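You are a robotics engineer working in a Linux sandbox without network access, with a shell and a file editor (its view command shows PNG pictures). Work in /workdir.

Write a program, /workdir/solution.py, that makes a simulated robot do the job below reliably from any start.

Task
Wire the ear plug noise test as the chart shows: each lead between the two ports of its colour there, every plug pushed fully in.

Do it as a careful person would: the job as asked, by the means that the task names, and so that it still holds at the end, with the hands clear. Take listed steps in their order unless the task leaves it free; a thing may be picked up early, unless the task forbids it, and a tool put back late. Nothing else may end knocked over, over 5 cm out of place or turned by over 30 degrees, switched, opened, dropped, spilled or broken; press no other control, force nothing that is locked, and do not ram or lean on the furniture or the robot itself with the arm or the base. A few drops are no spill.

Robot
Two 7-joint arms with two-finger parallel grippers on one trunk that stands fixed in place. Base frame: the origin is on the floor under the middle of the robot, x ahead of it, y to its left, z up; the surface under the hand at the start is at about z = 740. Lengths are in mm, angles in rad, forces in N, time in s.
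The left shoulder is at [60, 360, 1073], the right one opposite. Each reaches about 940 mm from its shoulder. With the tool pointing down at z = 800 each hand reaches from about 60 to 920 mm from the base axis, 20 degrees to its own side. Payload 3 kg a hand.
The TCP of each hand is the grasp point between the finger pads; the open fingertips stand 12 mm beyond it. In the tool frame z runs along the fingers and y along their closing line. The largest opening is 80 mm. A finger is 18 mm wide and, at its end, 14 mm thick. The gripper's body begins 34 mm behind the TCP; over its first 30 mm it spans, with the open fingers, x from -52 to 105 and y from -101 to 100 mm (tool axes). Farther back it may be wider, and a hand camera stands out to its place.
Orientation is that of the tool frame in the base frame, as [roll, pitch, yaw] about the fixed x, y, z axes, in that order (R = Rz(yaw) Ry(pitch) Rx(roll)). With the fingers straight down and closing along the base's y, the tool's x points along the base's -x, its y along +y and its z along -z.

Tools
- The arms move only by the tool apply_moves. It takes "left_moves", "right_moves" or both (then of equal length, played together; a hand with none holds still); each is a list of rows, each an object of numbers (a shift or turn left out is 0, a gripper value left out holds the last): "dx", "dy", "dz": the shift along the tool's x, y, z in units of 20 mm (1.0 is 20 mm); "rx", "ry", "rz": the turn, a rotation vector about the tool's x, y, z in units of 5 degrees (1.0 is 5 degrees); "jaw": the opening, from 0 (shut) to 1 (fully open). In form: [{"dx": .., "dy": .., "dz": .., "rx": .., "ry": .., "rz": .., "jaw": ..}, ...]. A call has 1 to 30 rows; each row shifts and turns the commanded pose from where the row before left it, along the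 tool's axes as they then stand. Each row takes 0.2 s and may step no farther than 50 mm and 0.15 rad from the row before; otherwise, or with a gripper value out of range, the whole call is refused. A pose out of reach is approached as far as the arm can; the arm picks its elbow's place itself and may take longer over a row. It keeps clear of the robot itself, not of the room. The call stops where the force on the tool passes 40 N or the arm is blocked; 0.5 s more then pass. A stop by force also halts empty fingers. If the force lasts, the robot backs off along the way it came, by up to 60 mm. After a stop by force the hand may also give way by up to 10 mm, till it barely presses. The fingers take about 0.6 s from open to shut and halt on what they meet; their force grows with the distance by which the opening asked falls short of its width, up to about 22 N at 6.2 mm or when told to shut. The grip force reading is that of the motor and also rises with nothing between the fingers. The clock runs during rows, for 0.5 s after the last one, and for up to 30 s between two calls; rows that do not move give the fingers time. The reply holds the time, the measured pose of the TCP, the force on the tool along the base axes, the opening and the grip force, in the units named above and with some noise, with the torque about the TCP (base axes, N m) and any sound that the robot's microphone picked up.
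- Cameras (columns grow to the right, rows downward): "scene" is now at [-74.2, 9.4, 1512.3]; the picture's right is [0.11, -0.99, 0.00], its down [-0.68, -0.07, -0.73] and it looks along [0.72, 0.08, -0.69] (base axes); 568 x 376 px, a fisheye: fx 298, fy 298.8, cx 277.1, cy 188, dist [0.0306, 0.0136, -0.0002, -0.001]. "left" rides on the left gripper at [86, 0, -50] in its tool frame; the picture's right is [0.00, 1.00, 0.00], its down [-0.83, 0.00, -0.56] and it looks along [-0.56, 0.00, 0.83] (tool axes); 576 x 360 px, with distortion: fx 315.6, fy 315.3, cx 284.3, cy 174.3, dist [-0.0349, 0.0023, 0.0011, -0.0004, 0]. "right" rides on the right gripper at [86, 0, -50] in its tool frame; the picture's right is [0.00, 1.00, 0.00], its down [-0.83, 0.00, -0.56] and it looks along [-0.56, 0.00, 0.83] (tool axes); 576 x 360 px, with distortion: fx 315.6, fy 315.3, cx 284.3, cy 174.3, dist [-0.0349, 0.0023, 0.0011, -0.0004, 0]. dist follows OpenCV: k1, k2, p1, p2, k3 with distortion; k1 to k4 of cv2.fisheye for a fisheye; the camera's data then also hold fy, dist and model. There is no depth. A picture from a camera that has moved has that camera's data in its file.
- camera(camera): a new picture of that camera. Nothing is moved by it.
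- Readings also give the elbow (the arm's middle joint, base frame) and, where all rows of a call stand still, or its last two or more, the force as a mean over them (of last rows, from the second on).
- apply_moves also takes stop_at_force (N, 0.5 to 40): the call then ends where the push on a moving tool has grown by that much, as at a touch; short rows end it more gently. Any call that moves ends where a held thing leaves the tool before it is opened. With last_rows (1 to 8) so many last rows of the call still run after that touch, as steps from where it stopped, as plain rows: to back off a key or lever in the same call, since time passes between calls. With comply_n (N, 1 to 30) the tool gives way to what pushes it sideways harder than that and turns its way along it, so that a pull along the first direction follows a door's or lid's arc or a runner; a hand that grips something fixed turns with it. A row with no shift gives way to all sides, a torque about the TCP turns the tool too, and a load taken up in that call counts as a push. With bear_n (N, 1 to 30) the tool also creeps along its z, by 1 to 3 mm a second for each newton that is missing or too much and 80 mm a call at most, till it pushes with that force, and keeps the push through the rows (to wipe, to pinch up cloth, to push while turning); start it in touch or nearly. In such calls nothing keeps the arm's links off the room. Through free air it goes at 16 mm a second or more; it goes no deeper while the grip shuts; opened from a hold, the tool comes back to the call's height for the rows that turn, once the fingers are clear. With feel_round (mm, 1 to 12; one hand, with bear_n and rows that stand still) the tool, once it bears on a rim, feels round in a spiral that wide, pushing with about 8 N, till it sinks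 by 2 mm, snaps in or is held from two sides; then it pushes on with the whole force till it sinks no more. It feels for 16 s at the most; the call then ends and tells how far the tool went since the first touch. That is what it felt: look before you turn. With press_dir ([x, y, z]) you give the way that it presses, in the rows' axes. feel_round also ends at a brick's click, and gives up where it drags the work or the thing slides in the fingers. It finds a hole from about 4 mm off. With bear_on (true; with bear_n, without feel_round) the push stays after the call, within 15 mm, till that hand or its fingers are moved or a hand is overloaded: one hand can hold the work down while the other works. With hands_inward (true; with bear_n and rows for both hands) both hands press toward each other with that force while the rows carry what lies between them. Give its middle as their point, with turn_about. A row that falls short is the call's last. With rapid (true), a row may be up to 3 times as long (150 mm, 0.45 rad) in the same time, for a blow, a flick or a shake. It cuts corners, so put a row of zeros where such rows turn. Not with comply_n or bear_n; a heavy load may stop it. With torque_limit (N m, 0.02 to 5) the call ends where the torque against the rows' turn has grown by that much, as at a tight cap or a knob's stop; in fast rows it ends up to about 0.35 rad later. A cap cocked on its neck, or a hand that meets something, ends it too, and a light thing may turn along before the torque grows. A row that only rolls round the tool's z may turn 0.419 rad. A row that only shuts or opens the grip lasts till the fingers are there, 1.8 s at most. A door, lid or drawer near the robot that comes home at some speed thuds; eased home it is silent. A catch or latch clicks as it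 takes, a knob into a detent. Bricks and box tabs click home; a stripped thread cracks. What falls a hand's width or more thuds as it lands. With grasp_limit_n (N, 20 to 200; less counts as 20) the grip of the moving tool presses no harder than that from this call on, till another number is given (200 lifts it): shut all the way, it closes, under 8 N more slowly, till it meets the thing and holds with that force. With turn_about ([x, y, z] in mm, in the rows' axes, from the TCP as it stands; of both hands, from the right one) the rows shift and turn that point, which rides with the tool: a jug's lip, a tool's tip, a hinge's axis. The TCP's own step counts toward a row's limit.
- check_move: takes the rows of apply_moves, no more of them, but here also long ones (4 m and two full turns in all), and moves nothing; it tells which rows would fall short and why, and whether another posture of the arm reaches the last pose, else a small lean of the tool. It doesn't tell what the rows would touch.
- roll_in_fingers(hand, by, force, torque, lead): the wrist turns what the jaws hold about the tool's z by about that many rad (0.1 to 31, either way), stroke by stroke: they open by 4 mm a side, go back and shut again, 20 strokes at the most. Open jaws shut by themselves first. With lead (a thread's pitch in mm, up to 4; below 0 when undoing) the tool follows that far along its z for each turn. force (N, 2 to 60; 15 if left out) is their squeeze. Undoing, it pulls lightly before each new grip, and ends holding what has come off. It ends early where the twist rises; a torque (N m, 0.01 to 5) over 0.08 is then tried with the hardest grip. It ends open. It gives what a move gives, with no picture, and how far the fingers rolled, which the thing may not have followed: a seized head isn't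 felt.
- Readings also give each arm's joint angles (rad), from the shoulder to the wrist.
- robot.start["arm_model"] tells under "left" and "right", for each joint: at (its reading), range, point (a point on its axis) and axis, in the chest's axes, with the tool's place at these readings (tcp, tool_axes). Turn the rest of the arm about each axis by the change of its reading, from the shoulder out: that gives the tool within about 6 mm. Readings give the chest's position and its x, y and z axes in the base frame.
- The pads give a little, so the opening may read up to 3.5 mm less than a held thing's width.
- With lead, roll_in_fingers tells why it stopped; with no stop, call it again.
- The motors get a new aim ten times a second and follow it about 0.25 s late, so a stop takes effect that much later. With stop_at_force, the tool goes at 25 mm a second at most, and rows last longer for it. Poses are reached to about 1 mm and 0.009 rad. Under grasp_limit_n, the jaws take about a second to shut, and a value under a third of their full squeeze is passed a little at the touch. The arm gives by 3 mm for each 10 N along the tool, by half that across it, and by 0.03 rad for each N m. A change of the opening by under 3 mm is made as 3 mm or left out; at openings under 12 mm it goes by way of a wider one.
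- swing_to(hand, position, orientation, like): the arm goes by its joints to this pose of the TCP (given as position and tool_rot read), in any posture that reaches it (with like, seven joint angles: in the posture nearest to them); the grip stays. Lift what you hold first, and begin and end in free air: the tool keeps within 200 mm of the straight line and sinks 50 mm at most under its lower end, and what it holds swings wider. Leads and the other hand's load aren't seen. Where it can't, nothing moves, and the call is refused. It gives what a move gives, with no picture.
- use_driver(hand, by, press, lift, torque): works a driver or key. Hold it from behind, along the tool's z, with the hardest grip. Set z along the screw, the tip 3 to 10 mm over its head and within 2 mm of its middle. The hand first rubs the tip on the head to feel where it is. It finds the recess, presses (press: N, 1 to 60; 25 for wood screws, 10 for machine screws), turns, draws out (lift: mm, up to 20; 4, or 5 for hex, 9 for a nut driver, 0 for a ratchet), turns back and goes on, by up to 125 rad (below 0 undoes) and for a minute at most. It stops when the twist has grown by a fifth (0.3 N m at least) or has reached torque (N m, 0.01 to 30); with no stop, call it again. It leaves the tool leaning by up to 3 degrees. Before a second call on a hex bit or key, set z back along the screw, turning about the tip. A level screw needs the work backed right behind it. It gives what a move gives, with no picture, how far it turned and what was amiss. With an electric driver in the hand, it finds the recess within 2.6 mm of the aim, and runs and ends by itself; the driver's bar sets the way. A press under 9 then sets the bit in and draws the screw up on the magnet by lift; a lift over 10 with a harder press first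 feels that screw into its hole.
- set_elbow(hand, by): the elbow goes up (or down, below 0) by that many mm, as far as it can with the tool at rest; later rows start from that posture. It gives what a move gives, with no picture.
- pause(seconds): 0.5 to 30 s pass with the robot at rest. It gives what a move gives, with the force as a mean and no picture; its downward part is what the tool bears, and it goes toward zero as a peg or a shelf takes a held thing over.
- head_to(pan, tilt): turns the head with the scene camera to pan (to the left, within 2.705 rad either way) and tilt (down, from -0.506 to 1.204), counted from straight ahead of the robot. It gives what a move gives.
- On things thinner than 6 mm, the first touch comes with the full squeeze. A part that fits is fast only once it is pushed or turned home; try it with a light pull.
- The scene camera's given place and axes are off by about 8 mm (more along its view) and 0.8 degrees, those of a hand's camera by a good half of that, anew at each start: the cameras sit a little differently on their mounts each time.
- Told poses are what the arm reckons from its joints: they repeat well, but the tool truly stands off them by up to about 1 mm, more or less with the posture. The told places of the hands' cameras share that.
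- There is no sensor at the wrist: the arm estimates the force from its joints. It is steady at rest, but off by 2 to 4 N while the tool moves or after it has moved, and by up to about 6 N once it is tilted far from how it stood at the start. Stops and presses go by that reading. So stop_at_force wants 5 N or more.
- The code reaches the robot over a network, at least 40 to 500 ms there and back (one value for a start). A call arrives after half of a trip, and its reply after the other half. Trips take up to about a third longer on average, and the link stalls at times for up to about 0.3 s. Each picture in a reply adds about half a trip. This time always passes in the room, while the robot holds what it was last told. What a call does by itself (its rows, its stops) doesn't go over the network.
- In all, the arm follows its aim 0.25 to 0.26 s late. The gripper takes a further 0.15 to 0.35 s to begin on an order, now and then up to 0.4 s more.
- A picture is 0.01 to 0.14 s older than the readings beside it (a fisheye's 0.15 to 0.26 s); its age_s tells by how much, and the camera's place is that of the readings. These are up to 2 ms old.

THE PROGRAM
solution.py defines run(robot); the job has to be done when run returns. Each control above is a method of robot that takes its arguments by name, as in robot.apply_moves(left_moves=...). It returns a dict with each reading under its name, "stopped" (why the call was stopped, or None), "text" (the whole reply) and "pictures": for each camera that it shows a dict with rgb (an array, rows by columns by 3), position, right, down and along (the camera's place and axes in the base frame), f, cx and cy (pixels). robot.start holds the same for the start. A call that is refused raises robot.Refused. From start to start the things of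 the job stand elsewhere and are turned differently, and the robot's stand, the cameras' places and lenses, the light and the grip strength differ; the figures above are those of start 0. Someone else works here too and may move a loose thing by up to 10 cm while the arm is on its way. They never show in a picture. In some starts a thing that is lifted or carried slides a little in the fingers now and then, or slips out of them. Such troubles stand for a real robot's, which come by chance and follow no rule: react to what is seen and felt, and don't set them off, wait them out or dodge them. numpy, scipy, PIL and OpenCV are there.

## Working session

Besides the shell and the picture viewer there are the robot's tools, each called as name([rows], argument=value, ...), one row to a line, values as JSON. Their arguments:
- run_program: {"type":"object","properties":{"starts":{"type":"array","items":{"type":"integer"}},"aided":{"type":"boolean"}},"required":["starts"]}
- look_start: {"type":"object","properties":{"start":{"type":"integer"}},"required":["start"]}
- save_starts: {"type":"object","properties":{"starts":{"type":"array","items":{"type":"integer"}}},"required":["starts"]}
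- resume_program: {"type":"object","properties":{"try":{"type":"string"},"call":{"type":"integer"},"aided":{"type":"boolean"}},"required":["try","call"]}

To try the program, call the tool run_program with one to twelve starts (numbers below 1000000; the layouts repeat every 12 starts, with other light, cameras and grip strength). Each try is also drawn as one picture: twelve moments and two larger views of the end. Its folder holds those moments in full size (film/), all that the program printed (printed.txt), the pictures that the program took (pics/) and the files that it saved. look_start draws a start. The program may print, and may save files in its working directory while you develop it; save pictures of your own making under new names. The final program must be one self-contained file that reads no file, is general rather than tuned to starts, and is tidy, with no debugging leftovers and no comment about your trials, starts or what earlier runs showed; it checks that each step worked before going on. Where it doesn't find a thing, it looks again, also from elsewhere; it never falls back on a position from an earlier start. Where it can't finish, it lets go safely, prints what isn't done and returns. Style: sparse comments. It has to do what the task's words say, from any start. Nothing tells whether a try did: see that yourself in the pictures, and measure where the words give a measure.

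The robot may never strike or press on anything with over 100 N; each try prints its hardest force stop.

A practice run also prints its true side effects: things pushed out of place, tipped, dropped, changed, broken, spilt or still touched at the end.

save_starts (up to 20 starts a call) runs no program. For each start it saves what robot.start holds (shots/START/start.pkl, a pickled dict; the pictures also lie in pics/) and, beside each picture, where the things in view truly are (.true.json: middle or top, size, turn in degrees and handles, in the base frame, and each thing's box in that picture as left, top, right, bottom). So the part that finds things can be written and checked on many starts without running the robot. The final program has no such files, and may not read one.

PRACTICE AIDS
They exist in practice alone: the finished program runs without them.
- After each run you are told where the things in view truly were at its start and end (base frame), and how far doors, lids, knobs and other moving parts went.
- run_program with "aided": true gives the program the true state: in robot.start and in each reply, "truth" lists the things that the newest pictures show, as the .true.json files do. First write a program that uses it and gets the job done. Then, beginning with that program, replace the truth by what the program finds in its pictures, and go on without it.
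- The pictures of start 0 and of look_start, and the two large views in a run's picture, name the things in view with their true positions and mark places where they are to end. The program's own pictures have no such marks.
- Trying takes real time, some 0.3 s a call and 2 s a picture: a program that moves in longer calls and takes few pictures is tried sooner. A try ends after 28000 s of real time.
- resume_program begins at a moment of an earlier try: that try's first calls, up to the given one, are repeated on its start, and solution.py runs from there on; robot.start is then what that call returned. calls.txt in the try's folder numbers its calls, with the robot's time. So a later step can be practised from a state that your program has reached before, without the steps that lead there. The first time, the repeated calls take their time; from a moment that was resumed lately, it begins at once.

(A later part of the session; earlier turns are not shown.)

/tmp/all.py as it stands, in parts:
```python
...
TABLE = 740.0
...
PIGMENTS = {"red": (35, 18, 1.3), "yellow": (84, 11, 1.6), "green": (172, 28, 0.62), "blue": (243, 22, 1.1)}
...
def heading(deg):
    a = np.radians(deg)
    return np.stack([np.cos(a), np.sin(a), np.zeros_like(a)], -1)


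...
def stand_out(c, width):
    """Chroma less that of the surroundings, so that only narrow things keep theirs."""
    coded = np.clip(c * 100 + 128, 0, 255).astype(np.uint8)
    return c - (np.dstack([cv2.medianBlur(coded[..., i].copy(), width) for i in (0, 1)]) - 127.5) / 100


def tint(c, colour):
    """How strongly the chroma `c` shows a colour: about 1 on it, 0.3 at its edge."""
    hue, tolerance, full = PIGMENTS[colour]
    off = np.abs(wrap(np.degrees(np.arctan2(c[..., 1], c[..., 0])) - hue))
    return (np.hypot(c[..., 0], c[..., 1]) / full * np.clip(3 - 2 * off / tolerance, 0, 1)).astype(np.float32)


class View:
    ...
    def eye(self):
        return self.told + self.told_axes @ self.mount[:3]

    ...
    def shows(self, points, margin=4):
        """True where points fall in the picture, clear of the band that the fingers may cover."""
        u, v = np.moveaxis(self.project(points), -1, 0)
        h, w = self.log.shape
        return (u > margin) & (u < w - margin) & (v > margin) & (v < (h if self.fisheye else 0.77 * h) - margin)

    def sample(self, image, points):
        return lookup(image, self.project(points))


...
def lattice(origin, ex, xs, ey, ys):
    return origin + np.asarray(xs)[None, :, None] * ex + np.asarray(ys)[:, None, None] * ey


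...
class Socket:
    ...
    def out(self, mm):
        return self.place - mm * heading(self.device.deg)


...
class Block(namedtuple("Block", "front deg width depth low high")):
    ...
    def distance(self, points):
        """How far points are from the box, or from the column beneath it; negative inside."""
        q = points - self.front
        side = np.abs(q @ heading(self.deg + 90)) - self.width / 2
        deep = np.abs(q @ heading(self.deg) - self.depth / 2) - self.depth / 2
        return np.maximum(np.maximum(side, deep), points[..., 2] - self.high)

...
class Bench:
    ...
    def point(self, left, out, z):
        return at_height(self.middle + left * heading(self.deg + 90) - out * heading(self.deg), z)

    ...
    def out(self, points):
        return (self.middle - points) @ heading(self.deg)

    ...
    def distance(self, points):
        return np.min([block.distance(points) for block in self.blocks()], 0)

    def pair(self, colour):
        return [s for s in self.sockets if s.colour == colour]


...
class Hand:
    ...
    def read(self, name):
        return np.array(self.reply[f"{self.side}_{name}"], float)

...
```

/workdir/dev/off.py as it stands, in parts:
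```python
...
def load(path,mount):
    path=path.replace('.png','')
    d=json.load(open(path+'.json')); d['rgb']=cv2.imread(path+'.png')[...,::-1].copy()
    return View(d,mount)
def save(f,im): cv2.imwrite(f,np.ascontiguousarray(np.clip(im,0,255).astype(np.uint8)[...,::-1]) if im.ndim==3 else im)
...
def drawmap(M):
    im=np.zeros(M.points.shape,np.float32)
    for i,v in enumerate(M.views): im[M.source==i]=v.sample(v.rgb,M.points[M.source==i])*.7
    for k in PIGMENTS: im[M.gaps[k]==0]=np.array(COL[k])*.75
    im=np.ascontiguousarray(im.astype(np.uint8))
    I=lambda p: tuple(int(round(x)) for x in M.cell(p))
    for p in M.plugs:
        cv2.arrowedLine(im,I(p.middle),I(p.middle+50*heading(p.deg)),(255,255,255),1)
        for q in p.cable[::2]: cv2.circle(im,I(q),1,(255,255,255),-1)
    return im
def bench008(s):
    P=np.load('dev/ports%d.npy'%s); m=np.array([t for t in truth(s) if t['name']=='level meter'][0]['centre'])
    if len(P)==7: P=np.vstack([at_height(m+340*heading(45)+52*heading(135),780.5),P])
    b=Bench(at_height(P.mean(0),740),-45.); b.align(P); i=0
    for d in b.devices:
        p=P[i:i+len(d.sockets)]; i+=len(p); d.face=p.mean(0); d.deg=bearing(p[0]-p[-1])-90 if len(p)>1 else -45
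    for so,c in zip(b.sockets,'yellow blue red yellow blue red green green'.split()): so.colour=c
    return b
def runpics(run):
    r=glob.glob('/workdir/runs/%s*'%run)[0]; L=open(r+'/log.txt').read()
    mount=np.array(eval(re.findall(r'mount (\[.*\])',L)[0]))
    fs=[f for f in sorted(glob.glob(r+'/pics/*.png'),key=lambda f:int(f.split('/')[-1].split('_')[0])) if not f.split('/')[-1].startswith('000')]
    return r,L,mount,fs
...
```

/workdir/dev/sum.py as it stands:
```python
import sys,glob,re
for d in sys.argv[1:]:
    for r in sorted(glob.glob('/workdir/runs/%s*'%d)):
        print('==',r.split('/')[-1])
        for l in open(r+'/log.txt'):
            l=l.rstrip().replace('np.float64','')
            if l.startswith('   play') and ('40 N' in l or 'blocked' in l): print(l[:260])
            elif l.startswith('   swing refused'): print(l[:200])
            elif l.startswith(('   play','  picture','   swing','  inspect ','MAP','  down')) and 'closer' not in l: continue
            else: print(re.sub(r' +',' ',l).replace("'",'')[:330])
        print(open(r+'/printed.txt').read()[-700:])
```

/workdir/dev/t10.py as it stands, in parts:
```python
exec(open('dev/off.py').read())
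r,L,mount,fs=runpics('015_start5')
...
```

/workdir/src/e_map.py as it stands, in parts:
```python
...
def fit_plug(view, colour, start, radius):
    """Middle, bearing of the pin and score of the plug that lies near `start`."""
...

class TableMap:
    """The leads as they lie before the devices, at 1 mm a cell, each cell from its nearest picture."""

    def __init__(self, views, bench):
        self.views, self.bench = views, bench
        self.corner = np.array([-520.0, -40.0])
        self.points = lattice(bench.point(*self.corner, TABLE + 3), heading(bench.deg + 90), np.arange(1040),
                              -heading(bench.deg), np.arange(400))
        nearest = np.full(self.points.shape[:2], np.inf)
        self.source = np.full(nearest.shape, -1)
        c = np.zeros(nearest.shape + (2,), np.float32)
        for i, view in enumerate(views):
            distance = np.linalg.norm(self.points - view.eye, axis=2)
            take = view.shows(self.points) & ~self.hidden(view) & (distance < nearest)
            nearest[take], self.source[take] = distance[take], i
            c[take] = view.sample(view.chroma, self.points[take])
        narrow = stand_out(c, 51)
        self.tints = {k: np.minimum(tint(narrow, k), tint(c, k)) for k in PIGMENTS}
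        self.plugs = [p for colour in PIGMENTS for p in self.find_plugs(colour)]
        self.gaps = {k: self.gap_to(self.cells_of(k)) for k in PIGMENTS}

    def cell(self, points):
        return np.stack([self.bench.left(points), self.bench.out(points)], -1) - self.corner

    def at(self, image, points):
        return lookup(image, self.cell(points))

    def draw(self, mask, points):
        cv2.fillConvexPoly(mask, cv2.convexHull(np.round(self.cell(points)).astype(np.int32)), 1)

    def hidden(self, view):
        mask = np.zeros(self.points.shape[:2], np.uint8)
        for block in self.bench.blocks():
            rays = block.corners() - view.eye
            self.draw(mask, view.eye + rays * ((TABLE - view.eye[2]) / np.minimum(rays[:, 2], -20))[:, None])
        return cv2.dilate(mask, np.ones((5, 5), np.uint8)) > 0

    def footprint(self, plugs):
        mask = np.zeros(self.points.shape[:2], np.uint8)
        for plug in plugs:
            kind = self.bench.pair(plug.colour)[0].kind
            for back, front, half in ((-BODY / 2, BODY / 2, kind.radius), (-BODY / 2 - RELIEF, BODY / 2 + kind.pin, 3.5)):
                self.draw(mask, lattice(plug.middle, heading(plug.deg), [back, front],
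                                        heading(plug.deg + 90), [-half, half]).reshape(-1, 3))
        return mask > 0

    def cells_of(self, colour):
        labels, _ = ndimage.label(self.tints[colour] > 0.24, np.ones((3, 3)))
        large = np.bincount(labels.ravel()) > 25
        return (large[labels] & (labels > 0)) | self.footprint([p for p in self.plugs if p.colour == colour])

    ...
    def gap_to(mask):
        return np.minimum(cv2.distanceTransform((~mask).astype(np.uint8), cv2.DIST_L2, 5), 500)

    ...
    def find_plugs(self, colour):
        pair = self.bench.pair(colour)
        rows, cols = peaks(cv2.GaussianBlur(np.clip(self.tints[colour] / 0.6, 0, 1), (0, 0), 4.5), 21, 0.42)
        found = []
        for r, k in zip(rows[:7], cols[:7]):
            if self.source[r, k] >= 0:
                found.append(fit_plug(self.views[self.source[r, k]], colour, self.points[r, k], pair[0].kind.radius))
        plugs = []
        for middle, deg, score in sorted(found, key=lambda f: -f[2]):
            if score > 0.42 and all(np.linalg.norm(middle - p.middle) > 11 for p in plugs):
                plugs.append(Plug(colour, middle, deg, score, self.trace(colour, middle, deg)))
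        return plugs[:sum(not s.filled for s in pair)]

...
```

```bash
cd /workdir && for r in runs/008_start{0,1,2,3,4,5,11} runs/015_start{0,5}; do echo $r $(ls -l --time-style=full-iso -tr $r/pics | sed -n '2p;$p' | awk '{print $7}' | cut -c1-8) $(ls $r/pics | wc -l); done; python3 dev/sum.py 015_start5 | head -120 | cut -c1-220
```

```text
runs/008_start0 00:00:00 00:00:00 28
runs/008_start1 00:00:00 00:00:00 28
runs/008_start2 00:00:00 00:00:00 28
runs/008_start3 00:00:00 00:00:00 28
runs/008_start4 00:00:00 00:00:00 28
runs/008_start5 00:00:00 00:00:00 28
runs/008_start11 00:00:00 00:00:00 28
runs/015_start0 00:00:00 00:00:00 1394
runs/015_start5 00:00:00 00:00:00 350
== 015_start5
sockets [2, 4, 5, 8, 5, 6, 6, 2] mount [-2.40448, 1.06162, -6.25156, 0.00567, 0.01149, -0.00571]
 speaker [848.9 284.6 780.4] -45.6
 test ears [740. 189.9 780.4] -49.2
 battery pack [454.6 -84.4 780.4] -40.1
 level meter [599.5 43.8 780.4] -45.0
options [(red, 182, 110, 47, (6.4, Pinch)), (red, -277, 88, -133, (6.9, Pinch)), (yellow, 287, 155, 37, (8.5, Pose)), (yellow, -171, 162, -133, (8.5, Pose)), (green, 157, 215, 49, (9.8, Pose)), (green, -300, 171, -129, (
 lay blue at (-41, 127, -86)
 pinch -150.0 56.0 deg -73 tilt 24 open 57 over 48 fwd True cost 4.3
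options [(red, 182, 110, 47, (6.3, Pinch)), (red, -277, 88, -134, (6.2, Pinch)), (yellow, 287, 155, 37, (14.5, Pose)), (yellow, -170, 162, -133, (15.8, Pinch)), (green, 157, 214, 49, (15.8, Pose)), (green, -300, 171, -12
 grip blue [523. 170.7 754.9] -63 -> level meter LEFT
 held [ 0.2 -0.4 0.9] 0.66
 ring off left -0.16 up -0.02 like 0.99 score 1.00
 poke 0 depth 7.3 side 0.2 up -0.6
 push [ 1.9 -0. 0.2] snap F [-11.4 -0.8 2.3]
SETBACK the hand did not get to where it was sent
SETBACK the hand did not get to where it was sent
SETBACK the hand did not get to where it was sent
SETBACK the hand did not get to where it was sent
SETBACK the hand did not get to where it was sent
SETBACK the hand did not get to where it was sent
SETBACK the hand did not get to where it was sent
SETBACK the hand did not get to where it was sent
SETBACK the hand did not get to where it was sent
SETBACK the hand did not get to where it was sent
SETBACK the hand did not get to where it was sent
options [(red, 182, 110, 47, (12.2, Pinch)), (red, -277, 88, -134, (12.3, Pinch)), (yellow, 287, 155, 37, (14.5, Pose)), (yellow, -171, 162, -133, (14.5, Pose)), (green, 157, 214, 49, (15.8, Pose)), (green, -300, 171, -1
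 grip blue [724.4 263.2 754.9] -33 -> test ears LEFT
 held [-0.8 -0.3 1.6] 0.74
 ring off left -0.02 up -0.12 like 0.98 score 1.00
 poke 0 depth 4.1 side 0.3 up 0.9
 push [-2.2 0. -1.5] None F [-15.9 -4.5 3. ]
 push [ 1.6 -0. -1.5] snap F [-11.4 -2.3 -1.7]
options [(red, 182, 110, 48, (6.6, Pinch)), (red, -277, 88, -134, (6.3, Pinch)), (yellow, 288, 155, 36, (8.5, Pose)), (yellow, -170, 162, -133, (8.5, Pose)), (green, 157, 214, 49, (9.8, Pose)), (green, -301, 171, -129, (
 lay red at (-148, 102, -80)
 pinch -237.0 88.0 deg -111 tilt 16 open 25 over 16 fwd True cost 2.0
options [(red, -151, 101, -60, (-3.1, Pose)), (red, 179, 100, 32, (-1.3, Pinch)), (yellow, 288, 155, 36, (14.4, Pose)), (yellow, -170, 162, -134, (14.4, Pose)), (green, 157, 214, 49, (15.8, Pose)), (green, -300, 171, -12
 grip red [466.6 76.6 754.9] -58 -> level meter RIGHT
 held [-3.4 -0.2 2.6] 0.81
 ring off left 0.08 up 0.32 like 0.44 score 0.44
 held [-2.8 0.1 2.9] 0.78
 ring off left 0.16 up 0.13 like 0.97 score 1.00
 poke 0 depth 2.6 side -0.2 up -0.0
 poke 1.8 depth 3.0 side -0.3 up -0.6
 poke -1.8 depth 2.6 side -0.1 up -0.4
 poke 3.6 depth 7.4 side 0.4 up 0.3
 push [ 1.5 -0.1 -1.8] snap F [-9.1 1. 5.2]
options [(red, 183, 101, 24, (-4.1, Pose)), (yellow, 287, 155, 37, (14.5, Pose)), (yellow, -170, 162, -134, (14.5, Pose)), (green, 157, 214, 49, (9.8, Pose)), (green, -301, 170, -129, (9.8, Pose))]
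SETBACK the fingers have no room at the red lead
options [(red, 183, 101, 24, (-3.2, Pose)), (yellow, 288, 155, 36, (14.5, Pose)), (yellow, -170, 162, -133, (14.5, Pose)), (green, 157, 214, 49, (9.8, Pose)), (green, -301, 171, -129, (9.8, Pose))]
SETBACK the fingers have no room at the red lead
options [(red, 183, 101, 24, (-2.2, Pose)), (yellow, 287, 155, 37, (14.5, Pose)), (yellow, -170, 162, -133, (14.5, Pose)), (green, 157, 214, 49, (9.8, Pose)), (green, -301, 170, -129, (9.8, Pose))]
SETBACK the fingers have no room at the red lead
options [(red, 183, 101, 23, (-1.1, Pose)), (yellow, 288, 155, 37, (14.5, Pose)), (yellow, -171, 162, -133, (14.5, Pose)), (green, 157, 214, 49, (9.8, Pose)), (green, -300, 171, -129, (9.8, Pose))]
SETBACK the fingers have no room at the red lead
options [(red, 183, 101, 24, (-0.2, Pose)), (yellow, 288, 156, 36, (14.5, Pose)), (yellow, -170, 162, -134, (14.5, Pose)), (green, 157, 214, 49, (9.8, Pose)), (green, -300, 171, -129, (9.8, Pose))]
SETBACK the fingers have no room at the red lead
options [(red, 183, 101, 24, (0.9, Pose)), (yellow, 287, 155, 36, (14.5, Pose)), (yellow, -170, 162, -134, (14.5, Pose)), (green, 157, 214, 49, (9.8, Pose)), (green, -300, 170, -130, (11.1, Pinch))]
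SETBACK the fingers have no room at the red lead
options [(red, 183, 101, 23, (1.9, Pose)), (yellow, 288, 155, 36, (14.5, Pose)), (yellow, -171, 162, -134, (14.5, Pose)), (green, 157, 214, 49, (9.8, Pose)), (green, -300, 171, -129, (11.1, Pinch))]
SETBACK the fingers have no room at the red lead
options [(red, 183, 101, 24, (2.8, Pose)), (yellow, 287, 155, 36, (14.5, Pose)), (yellow, -170, 162, -132, (14.5, Pose)), (green, 157, 214, 49, (9.8, Pose)), (green, -300, 170, -129, (11.1, Pinch))]
SETBACK the fingers have no room at the red lead
options [(red, 183, 101, 24, (3.9, Pose)), (yellow, 287, 155, 36, (14.5, Pose)), (yellow, -171, 162, -133, (14.5, Pose)), (green, 157, 214, 49, (9.8, Pose)), (green, -301, 170, -129, (9.8, Pose))]
SETBACK the fingers have no room at the red lead
options [(red, 183, 101, 23, (4.9, Pose)), (yellow, 287, 155, 36, (14.5, Pose)), (yellow, -171, 162, -133, (14.5, Pose)), (green, 157, 214, 49, (9.8, Pose)), (green, -301, 171, -129, (9.8, Pose))]
SETBACK the fingers have no room at the red lead
options [(red, 183, 101, 23, (5.8, Pose)), (yellow, 288, 155, 37, (14.5, Pose)), (yellow, -171, 162, -133, (14.5, Pose)), (green, 157, 214, 48, (9.8, Pose)), (green, -300, 171, -129, (9.8, Pose))]
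SETBACK the fingers have no room at the red lead
options [(red, 183, 101, 24, (6.8, Pose)), (yellow, 288, 155, 37, (14.5, Pose)), (yellow, -170, 162, -133, (14.5, Pose)), (green, 157, 214, 49, (9.8, Pose)), (green, -301, 170, -130, (11.1, Pinch))]
SETBACK the fingers have no room at the red lead
options [(red, 183, 101, 23, (7.8, Pose)), (yellow, 288, 155, 37, (14.5, Pose)), (yellow, -171, 162, -133, (14.5, Pose)), (green, 157, 214, 49, (9.8, Pose)), (green, -301, 171, -129, (9.8, Pose))]
SETBACK the fingers have no room at the red lead
options [(red, 183, 101, 23, (8.9, Pose)), (yellow, 288, 155, 38, (14.5, Pose)), (yellow, -170, 162, -133, (14.5, Pose)), (green, 157, 214, 49, (9.8, Pose)), (green, -300, 170, -129, (9.8, Pose))]
SETBACK the fingers have no room at the red lead
options [(red, 183, 101, 24, (9.8, Pose)), (yellow, 287, 155, 38, (14.5, Pose)), (yellow, -170, 162, -132, (14.5, Pose)), (green, -301, 171, -129, (9.8, Pose)), (green, 157, 214, 49, (9.8, Pose))]
 lay green at (-260, 166, -106)
 pinch -261.0 175.0 deg -128 tilt 8 open 15 over 16 fwd True cost 0.9
options [(red, 183, 101, 24, (21.8, Pose)), (yellow, 288, 155, 37, (14.5, Pose)), (yellow, -170, 162, -134, (14.5, Pose)), (green, -259, 167, -102, (-0.5, Pose)), (green, 170, 210, 42, (-0.5, Pose))]
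 grip green [351.9 49.5 754.9] -101 -> battery pack POWER
 held [-4. -1.2 1.7] 0.62
 ring off left 0.02 up 0.23 like 0.97 score 0.80
 poke 0 depth 2.4 side -0.5 up 0.7
 poke 1.8 depth 4.4 side -0.2 up -0.1
 push [ 0.8 0.3 -1.2] None F [-10.7 -1.3 0.3]
 push [ 3.4 0.4 -1.1] snap F [-9. -0.8 -1.2]
options [(red, 183, 101, 24, (21.8, Pose)), (yellow, 288, 155, 38, (14.5, Pose)), (yellow, -171, 162, -134), (green, 81, 219, 45, (-2.4, Pose))]
 grip green [550.7 304.8 754.9] 46 -> level meter POWER
 held [ 1.4 -0.2 1. ] 0.74
 held [0.2 0.1 1.3] 0.72
 ring off left 0.06 up 0.30 like 0.98 score 1.00
 poke 0 depth 3.4 side 0.7 up -0.1
 push [ 0.3 -0.2 -0.8] snap F [-10.3 1.8 0.5]
options [(red, 183, 102, 23, (21.9, Pose)), (yellow, 287, 155, 36, (14.5, Pose)), (yellow, -171, 161, -133, (15.7, Pinch))]
 grip yellow [742.6 403.9 754.9] 37 -> speaker INPUT
 held [-2. -0.2 1.2] 0.67
 ring off left -0.09 up -0.28 like 0.78 score 0.45
 poke 0 depth 5.4 side -0.1 up 0.1
 push [-0. 1. -0.8] None F [-9.5 -0.9 0.4]
 push [ 1.5 0.5 -0.2] None F [-10.9 -1. -0.9]
 push [ 4.1 0.1 -0.4] None F [-11. -1.1 0.1]
 push [ 6.1 -0.1 0. ] snap F [-12.4 -1.3 -0.1]
options [(red, 190, 99, 15), (yellow, -113, 164, -134)]
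 inspect closer speaker INPUT -3.5 0.67
 inspect closer test ears LEFT -2.0 0.72
 inspect closer level meter LEFT -3.0 0.61
 inspect closer level meter RIGHT -3.0 0.75
 inspect closer level meter POWER -4.0 0.72
 inspect closer battery pack POWER -3.5 0.61
options [(red, 188, 96, 17), (yellow, -113, 164, -136)]
options [(red, 190, 100, 20), (yellow, -114, 164, -134)]
ngers have no room at the red lead
Setback: the fingers have no room at the red lead
Setback: the fingers have no room at the red lead
Setback: the fingers have no room at the red lead
Setback: the fingers have no room at the red lead
Setback: the fingers have no room at the red lead
Setback: the fingers have no room at the red lead
Setback: the fingers have no room at the red lead
Setback: the fingers have no room at the red lead
```

```bash
cd /workdir && rm -rf old/src_015 && cp -r src old/src_015 && python3 - <<'E'
import re
p='src/e_map.py'; s=open(p).read()
old=s[s.index("class TableMap:"):s.index("    def cell(self, points):")]
new='''class TableMap:
    """The leads as they lie before the devices, at 1 mm a cell, from a row of pictures and maybe a `close` one."""

    def __init__(self, bench, views, close=None):
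        self.bench, self.views = bench, views
        self.corner = np.array([-520.0, -40.0])
        self.points = lattice(bench.point(*self.corner, TABLE + 3), heading(bench.deg + 90), np.arange(1040),
                              -heading(bench.deg), np.arange(400))
        self.sources = views + ([close] if close else [])
        chromas = np.array([view.sample(view.chroma, self.points) for view in self.sources])
        shown = np.array([view.shows(self.points) for view in self.sources])
        distances = np.array([np.where(seen & ~self.hidden(view), np.linalg.norm(self.points - view.eye, axis=2), np.inf)
                              for view, seen in zip(self.sources, shown)])
        self.source, self.seen = distances.argmin(0), np.isfinite(distances.min(0))
        c = np.take_along_axis(chromas, self.source[None, ..., None], 0)[0] * self.seen[..., None]
        narrow = stand_out(c, 51)
        self.tints = {k: np.minimum(tint(narrow, k), tint(c, k)) for k in PIGMENTS}
        aloft = np.zeros(self.seen.shape, bool)
        for colour in {s.colour for s in bench.sockets if s.filled}:
            flat, raised = self.match_heights(tint(chromas[:len(views)], colour) * shown[:len(views)])
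            flat = np.where(shown[:len(views)].sum(0) > 1, cv2.dilate(flat, np.ones((3, 3))), 1)
            flat = np.minimum(self.tints[colour], flat)
            raised *= self.gap_to(flat > 0.3) > 4
            self.tints[colour] = np.maximum(flat, raised)
            aloft |= raised > 0.3
        self.plugs = [p for colour in PIGMENTS for p in self.find_plugs(colour)]
        self.gaps = {k: self.gap_to(self.cells_of(k)) for k in PIGMENTS}
        self.gap_aloft = self.gap_to(aloft)

    def match_heights(self, layers):
        """Where two pictures agree on a colour: on the table, and in the air as near a plugged end."""
        matches = []
        for height in np.arange(0, 42, 3.0):
            warped = []
            for view, layer in zip(self.views, layers):
                scale = 1 / (1 - height / (view.eye[2] - TABLE - 3))
                warp = np.column_stack([scale * np.eye(2), (1 - scale) * self.cell(view.eye)])
                warped.append(cv2.warpAffine(layer, warp, layer.shape[::-1], flags=cv2.INTER_LINEAR | cv2.WARP_INVERSE_MAP))
            matches.append(np.sort(warped, 0)[-2])
        return np.max(matches[:3], 0), np.max(matches[3:], 0) * (self.bench.distance(self.points) > 3)

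'''
s=s.replace(old,new)
s=s.replace('''            if self.source[r, k] >= 0:
                found.append(fit_plug(self.views[self.source[r, k]], colour, self.points[r, k], pair[0].kind.radius))''','''            if self.seen[r, k]:
                found.append(fit_plug(self.sources[self.source[r, k]], colour, self.points[r, k], pair[0].kind.radius))''')
open(p,'w').write(s)
p='dev/off.py'; s=open(p).read()
s=s.replace("for i,v in enumerate(M.views): im[M.source==i]=v.sample(v.rgb,M.points[M.source==i])*.7","for i,v in enumerate(M.sources): im[M.source==i]=v.sample(v.rgb,M.points[M.source==i])*.7*M.seen[M.source==i][:,None]")
s=s.replace("    im=np.ascontiguousarray(im.astype(np.uint8))\n","    im[M.gap_aloft==0]=im[M.gap_aloft==0]*.6+100\n    im=np.ascontiguousarray(im.astype(np.uint8))\n")
open(p,'w').write(s)
E
cat > dev/t11.py <<'E'
exec(open('dev/off.py').read())
import time
r,L,mount,fs=runpics('015_start5')
b=bench008(5)
for d,(f,deg) in zip(b.devices,(([848.9,284.6,780.3],-45.6),([740.1,190,780.1],-49.2),([599.5,43.7,780.3],-45),([454.6,-84.2,780.4],-40.1))): d.face=np.array(f); d.deg=deg
n=int(re.findall(r'picture (\d+)',L.split('MAP map12')[0])[-1])
V=[load(fs[i-1],mount) for i in range(n-3,n+1)]
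for k in (1,4,5): b.sockets[k].filled=True
t=time.time(); M=TableMap(b,V[:3],V[3]); print(time.time()-t)
ims=[drawmap(M)[:300,100:950]]
print(re.findall(r'MAP (map\d+_\w+)',L)[-12:])
n=int(re.findall(r'picture (\d+)',L.split('MAP map49')[0])[-1]); print(n)
V2=[load(fs[i-1],mount) for i in range(n-2,n+1)]
for k in (0,6,7): b.sockets[k].filled=True
M2=TableMap(b,V2); ims.append(drawmap(M2)[:300,100:950])
if __name__=='__main__': save('/tmp/m.png',np.vstack(ims))
E
python3 dev/t11.py; grep -n "MAP\|push" runs/015_start5/log.txt | tail -22 | cut -c1-100
```

```text
1.386976957321167
['map38_close', 'map39_survey', 'map40_close', 'map41_survey', 'map42_close', 'map43_survey', 'map44_close', 'map45_survey', 'map46_close', 'map47_survey', 'map48_survey', 'map49_survey']
172
538:MAP map35_survey clock 511.5
542:MAP map36_close clock 516.3
555:MAP map37_survey clock 525.2
559:MAP map38_close clock 530.0
572:MAP map39_survey clock 538.9
576:MAP map40_close clock 543.5
603:MAP map41_survey clock 571.3
607:MAP map42_close clock 576.4
635:  push [ 0.8  0.3 -1.2] None F [-10.7  -1.3   0.3]
637:  push [ 3.4  0.4 -1.1] snap F [-9.  -0.8 -1.2]
653:MAP map43_survey clock 625.7
657:MAP map44_close clock 630.4
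684:  push [ 0.3 -0.2 -0.8] snap F [-10.3   1.8   0.5]
701:MAP map45_survey clock 674.0
705:MAP map46_close clock 679.0
731:  push [-0.   1.  -0.8] None F [-9.5 -0.9  0.4]
733:  push [ 1.5  0.5 -0.2] None F [-10.9  -1.   -0.9]
735:  push [ 4.1  0.1 -0.4] None F [-11.   -1.1   0.1]
737:  push [ 6.1 -0.1  0. ] snap F [-12.4  -1.3  -0.1]
755:MAP map47_survey clock 724.7
787:MAP map48_survey clock 741.0
801:MAP map49_survey clock 747.3
```

```bash
cd /workdir && sed -i 's/MAP map49/MAP map48/' dev/t11.py && sed -n 756,788p runs/015_start5/log.txt | grep -c picture; sed -i "s/L.split('MAP map48')/L.split('MAP map47')/" dev/t11.py && python3 dev/t11.py
```

```text
9
1.3816659450531006
['map38_close', 'map39_survey', 'map40_close', 'map41_survey', 'map42_close', 'map43_survey', 'map44_close', 'map45_survey', 'map46_close', 'map47_survey', 'map48_survey', 'map49_survey']
160
```

View /tmp/m.png

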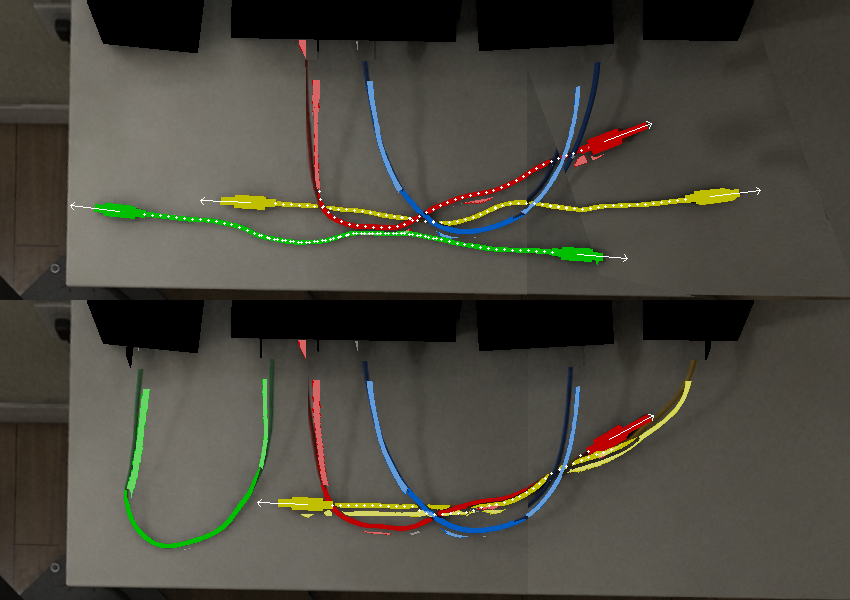

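```bash
cd /workdir && python3 - <<'E'
p='src/e_map.py'; s=open(p).read()
old=s[s.index("            flat, raised = self.match_heights"):s.index("            self.tints[colour] = np.maximum(flat, raised)")]
new='''            layers = tint(chromas[:len(views)], colour) * shown[:len(views)]
            flat = np.where(shown[:len(views)].sum(0) > 1, cv2.dilate(self.match(layers, (0, 3, 6)), np.ones((3, 3))), 1)
            flat = np.minimum(self.tints[colour], flat)
            raised = self.match(layers * (self.gap_to(flat > 0.3) > 4), range(9, 42, 3)) * (bench.out(self.points) > 30)
'''
s=s.replace(old,new)
old=s[s.index("    def match_heights"):s.index("    def cell(self, points):")]
new='''    def match(self, layers, heights):
        """Where two of the pictures' layers agree on a thing at one of these heights."""
        matches = []
        for height in heights:
            warped = []
            for view, layer in zip(self.views, layers):
                scale = 1 / (1 - height / (view.eye[2] - TABLE - 3))
                warp = np.column_stack([scale * np.eye(2), (1 - scale) * self.cell(view.eye)])
                warped.append(cv2.warpAffine(layer, warp, layer.shape[::-1], flags=cv2.INTER_LINEAR | cv2.WARP_INVERSE_MAP))
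            matches.append(np.sort(warped, 0)[-2])
        return np.max(matches, 0)

'''
s=s.replace(old,new)
open(p,'w').write(s)
E
python3 dev/t11.py
```

```text
1.186852216720581
['map38_close', 'map39_survey', 'map40_close', 'map41_survey', 'map42_close', 'map43_survey', 'map44_close', 'map45_survey', 'map46_close', 'map47_survey', 'map48_survey', 'map49_survey']
160
```

View /tmp/m.png

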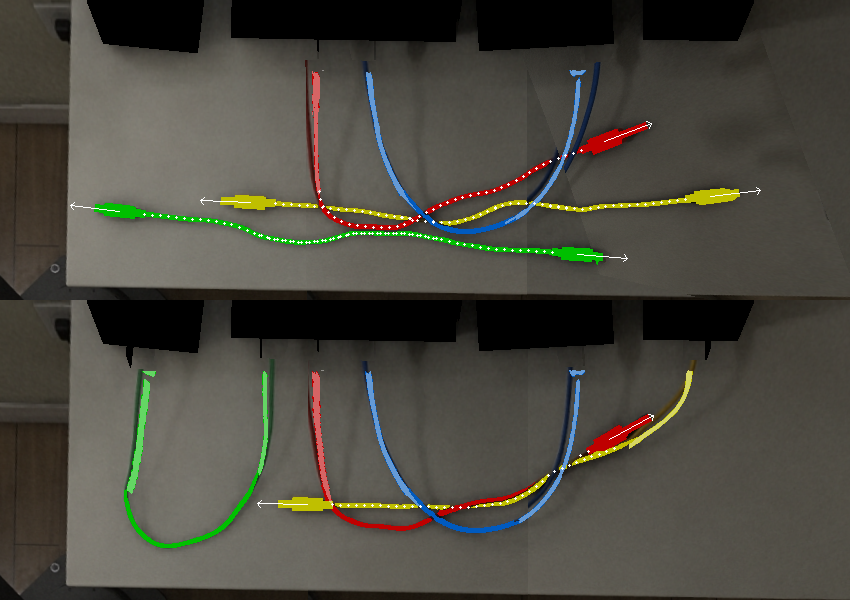

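```bash
cd /workdir && awk '/grip blue/{c++} c==1' runs/015_start5/log.txt | head -36 | cut -c1-200; grep -B1 "  push" runs/015_start5/log.txt runs/015_start0/log.txt runs/014*/log.txt | grep -o "q \[.*\]" | uniq; python3 - <<'E'
import pickle
s=pickle.load(open('/workdir/shots/0/start.pkl','rb'))
for j in s['arm_model']['left']['joints'] if 'joints' in s['arm_model']['left'] else [s['arm_model']['left']]: print(j)
E
```

```text
  grip blue [523.  170.7 754.9] -63 -> level meter LEFT
   play 3 {} [523.  170.5 844.7] F [-0.2 -0.5  0.8] op 21.7 q [-0.1  0.3  0.6  2.4  1.4  0.2 -2.1]  
   play 1 {} [522.3 170.4 800.5] F [-1.1 -0.5  1.2] op 21.7 q [-0.1  0.5  0.6  2.3  1.7  0.1 -2.4]  
   play 3 {'stop_at_force': 9} [523.4 170.2 776.8] F [-1.5  0.8 -0.5] op 21.7 q [-0.1  0.5  0.5  2.3  1.8  0.1 -2.5]  
   play 1 {} [523.1 170.3 775.1] F [-1.8  0.9 -0.2] op 21.7 q [-0.1  0.5  0.5  2.3  1.8  0.1 -2.6]  
   play 16 {'stop_at_force': 6} [523.1 170.6 755. ] F [-0.6  1.7  0.1] op 21.7 q [-0.1  0.6  0.5  2.2  1.9  0.1 -2.7]  stopped in row 16 (left hand): TOUCH; the commanded pose now lies on the row's li
  down: off [ 0.1 -0.1  0.1]
   play 1 {} [523.2 170.5 754.9] F [-0.7  1.7  0.1] op 13.5 q [-0.1  0.6  0.5  2.2  1.9  0.1 -2.7]  
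  picture 27 left
   play 11 {} [542.2 137.9 832.4] F [-0.6  1.   0.2] op 13.4 q [ 0.   0.5  0.5  2.2  2.1 -0.  -2.5]  
   play 1 {} [543.1 137.9 817.9] F [-1.2  0.5 -0.5] op 13.4 q [ 0.1  0.5  0.4  2.2  2.2 -0.  -2.5]  
  picture 28 left
  held [ 0.2 -0.4  0.9] 0.66
  ring off left -0.16 up -0.02 like 0.99 score 1.00
   play 3 {} [568.3 112.  787.7] F [-0.5  1.3  0.5] op 13.4 q [ 0.2  0.6  0.3  2.   2.2 -0.  -2.5]  
   play 1 {} [574.2 105.9 787.4] F [-0.7  0.8  0.4] op 13.4 q [ 0.2  0.6  0.4  2.   2.2 -0.  -2.5]  
   play 13 {'stop_at_force': 6} [583.   97.6 786.7] F [-2.9  0.5  2.5] op 13.4 q [ 0.2  0.7  0.4  2.   2.1 -0.1 -2.5]  
  poke 0 depth 7.3 side 0.2 up -0.6
   play 11 {'stop_at_force': 26} [600.4  80.2 786.9] F [-8.6  7.5  2.3] op 13.4 q [ 0.1  0.8  0.5  1.9  2.1 -0.2 -2.5] snap 
  push [ 1.9 -0.   0.2] snap F [-11.4  -0.8   2.3]
   play 1 {'stop_at_force': 26} [600.4  80.2 786.9] F [-6.5  5.7  1.2] op 13.4 q [ 0.1  0.8  0.5  1.9  2.1 -0.2 -2.5]  
   play 1 {} [600.4  80.2 786.8] F [-1.5  1.9  0.3] op 26.4 q [ 0.1  0.7  0.5  1.9  2.1 -0.2 -2.5]  
   play 7 {} [569.9 110.5 856.1] F [-0.6  0.3 -0.6] op 26.4 q [-0.2  0.6  0.8  2.   2.1 -0.2 -2.5]  
   play 1 {} [567.2 112.5 857.9] F [-1.   0.6  0.2] op 26.4 q [-0.2  0.6  0.8  2.1  2.1 -0.3 -2.5]  
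  picture 29 left
   play 6 {} [502.9  96.9 911.7] F [ 0.6  0.3 -0.5] op 26.4 q [ 0.1  0.5  0.5  1.9  2.8 -0.6 -3.2]  
   play 7 {} [502.1  96.8 912.4] F [0.9 0.7 0. ] op 26.4 q [ 0.1  0.5  0.5  1.9  2.9 -0.6 -3.2]  
   play 7 {} [501.   97.7 913.5] F [ 0.7  0.4 -0.1] op 26.4 q [ 0.1  0.4  0.5  1.9  2.9 -0.6 -3.2]  
SETBACK the hand did not get to where it was sent
  picture 30 left
   play 2 {} [500.3  97.8 919.1] F [-0.3  0.9  0.6] op 26.4 q [ 0.1  0.4  0.5  1.9  2.9 -0.6 -3.2]  
   play 2 {} [500.2  98.1 921.2] F [-0.8  0.7  0.4] op 26.4 q [ 0.1  0.4  0.6  1.9  2.9 -0.6 -3.2]  
   play 2 {} [499.3  98.  923.7] F [-0.5  0.3  0.1] op 26.4 q [ 0.1  0.4  0.6  1.9  2.9 -0.6 -3.2]  
   play 4 {} [497.2  97.7 924.6] F [-0.4  0.4  0.4] op 26.4 q [ 0.1  0.4  0.6  1.9  2.9 -0.6 -3.2]  
   play 7 {} [496.   98.6 925.8] F [-0.1  0.4  0.4] op 26.4 q [ 0.1  0.4  0.6  1.9  2.9 -0.6 -3.2]  
   play 7 {} [495.1  98.3 926.8] F [0.  0.2 0.5] op 26.4 q [ 0.1  0.4  0.6  1.9  2.9 -0.6 -3.2]  
q [ 0.1  0.8  0.5  1.9  2.1 -0.2 -2.5]
q [-0.3  0.9  0.5  1.9  0.3  0.1 -1.2]
q [-0.3  0.9  0.5  1.8  0.3  0.1 -1.1]
q [ 0.1  0.7  0.6  2.2  0.6 -0.3 -1. ]
q [ 1.4  0.7 -0.4  2.   2.3  0.  -1.9]
q [ 1.3  0.7 -0.3  2.   2.3 -0.  -1.9]
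q [ 0.6  0.6 -0.   2.3 -0.4 -0.4  0.2]
q [-0.5  1.2  0.7  1.5 -0.5  0.4 -0.7]
q [-0.5  1.2  0.7  1.4 -0.5  0.4 -0.7]
q [-0.3  0.8  0.5  2.  -0.1 -0.  -0.7]
{'at': [0.05236, -0.54053, 0.03211, 2.58518, 0.01833, 1.09659, 0.07121], 'range': [[-2.86234, 2.86234], [-1.72788, 1.72788], [-2.86234, 2.86234], [0.10472, 3.03687], [-2.86234, 2.86234], [-0.57596, 3.12414], [-3.64774, 2.07694]], 'point': [[60.0, 360.0, 0.0], [60.0, 360.0, 0.0], [-102.4, 368.5, 270.9], [-31.9, 362.2, 313.4], [346.3, 333.6, 211.5], [346.3, 333.6, 211.5], [434.1, 327.3, 104.5]], 'axis': [[0.0, 0.0, -1.0], [0.0523, 0.9986, 0.0], [0.5139, -0.0269, -0.8574], [0.0797, 0.9967, 0.0165], [-0.8875, 0.0635, 0.4564], [0.0714, 0.9974, 0.0002], [-0.0002, -0.0002, 1.0]], 'slides': [False, False, False, False, False, False, False], 'tcp': [434.1, 327.4, 4.5], 'tool_axes': [[-1.0, 0.0003, -0.0002], [0.0003, 1.0, 0.0002], [0.0002, 0.0002, -1.0]]}grep: runs/014*/log.txt: No such file or directory
```

```bash
cd /workdir && cat dev/kin.py | head -60
```

```text
import numpy as np, pickle
from scipy.spatial.transform import Rotation as Ro
def skew(a): return np.array([[0,-a[2],a[1]],[a[2],0,-a[0]],[-a[1],a[0],0.]])
class Arm:
    def __init__(s,st,h):
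        m=st['arm_model'][h]
        C=np.array(st['chest axes'],float).T; c=np.array(st['chest position'],float)
        s.at=np.array(m['at']); s.rng=np.array(m['range'])
        s.pt=np.array(m['point'])@C.T+c; ax=np.array(m['axis'])@C.T; s.ax=ax/np.linalg.norm(ax,axis=1)[:,None]
        s.tcp=C@np.array(m['tcp'])+c; s.R=Ro.from_matrix(C@np.array(m['tool_axes']).T).as_matrix()
        s.K=[skew(a) for a in s.ax]; s.K2=[k@k for k in s.K]
    def fk(s,q):
        R=np.eye(3); t=np.zeros(3); P=np.empty((7,3)); A=np.empty((7,3))
        for i in range(7):
            P[i]=R@s.pt[i]+t; A[i]=R@s.ax[i]
            d=q[i]-s.at[i]; R=R@(np.eye(3)+np.sin(d)*s.K[i]+(1-np.cos(d))*s.K2[i]); t=P[i]-R@s.pt[i]
        return R@s.tcp+t,R@s.R,P,A
    def ik(s,p,R,q,it=60,margin=0.03):
        q=np.array(q,float); lo,hi=s.rng[:,0]+margin,s.rng[:,1]-margin
        for _ in range(it):
            pp,RR,P,A=s.fk(q)
            e=np.r_[(p-pp)/300,Ro.from_matrix(R@RR.T).as_rotvec()]
            if np.abs(e).max()<1e-3: return q
            J=np.vstack([np.cross(A,pp-P).T/300,A.T])
            free=np.ones(7)
            for _ in range(3):
                Jf=J*free; dq=Jf.T@np.linalg.solve(Jf@Jf.T+1e-3*np.eye(6),e)
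                bad=((q<=lo)&(dq<0))|((q>=hi)&(dq>0))
                if not bad.any(): break
                free[bad]=0
            q=np.clip(q+dq*min(1,0.4/np.abs(dq).max()),lo,hi)
        return None
def toolB(head,th):
    a=np.radians(head); t=np.radians(th); h=np.array([np.cos(a),np.sin(a),0]); up=np.array([0,0,1.])
    x=np.cos(t)*h+np.sin(t)*up; z=np.sin(t)*h-np.cos(t)*up
    return np.column_stack([x,np.cross(z,x),z])
```

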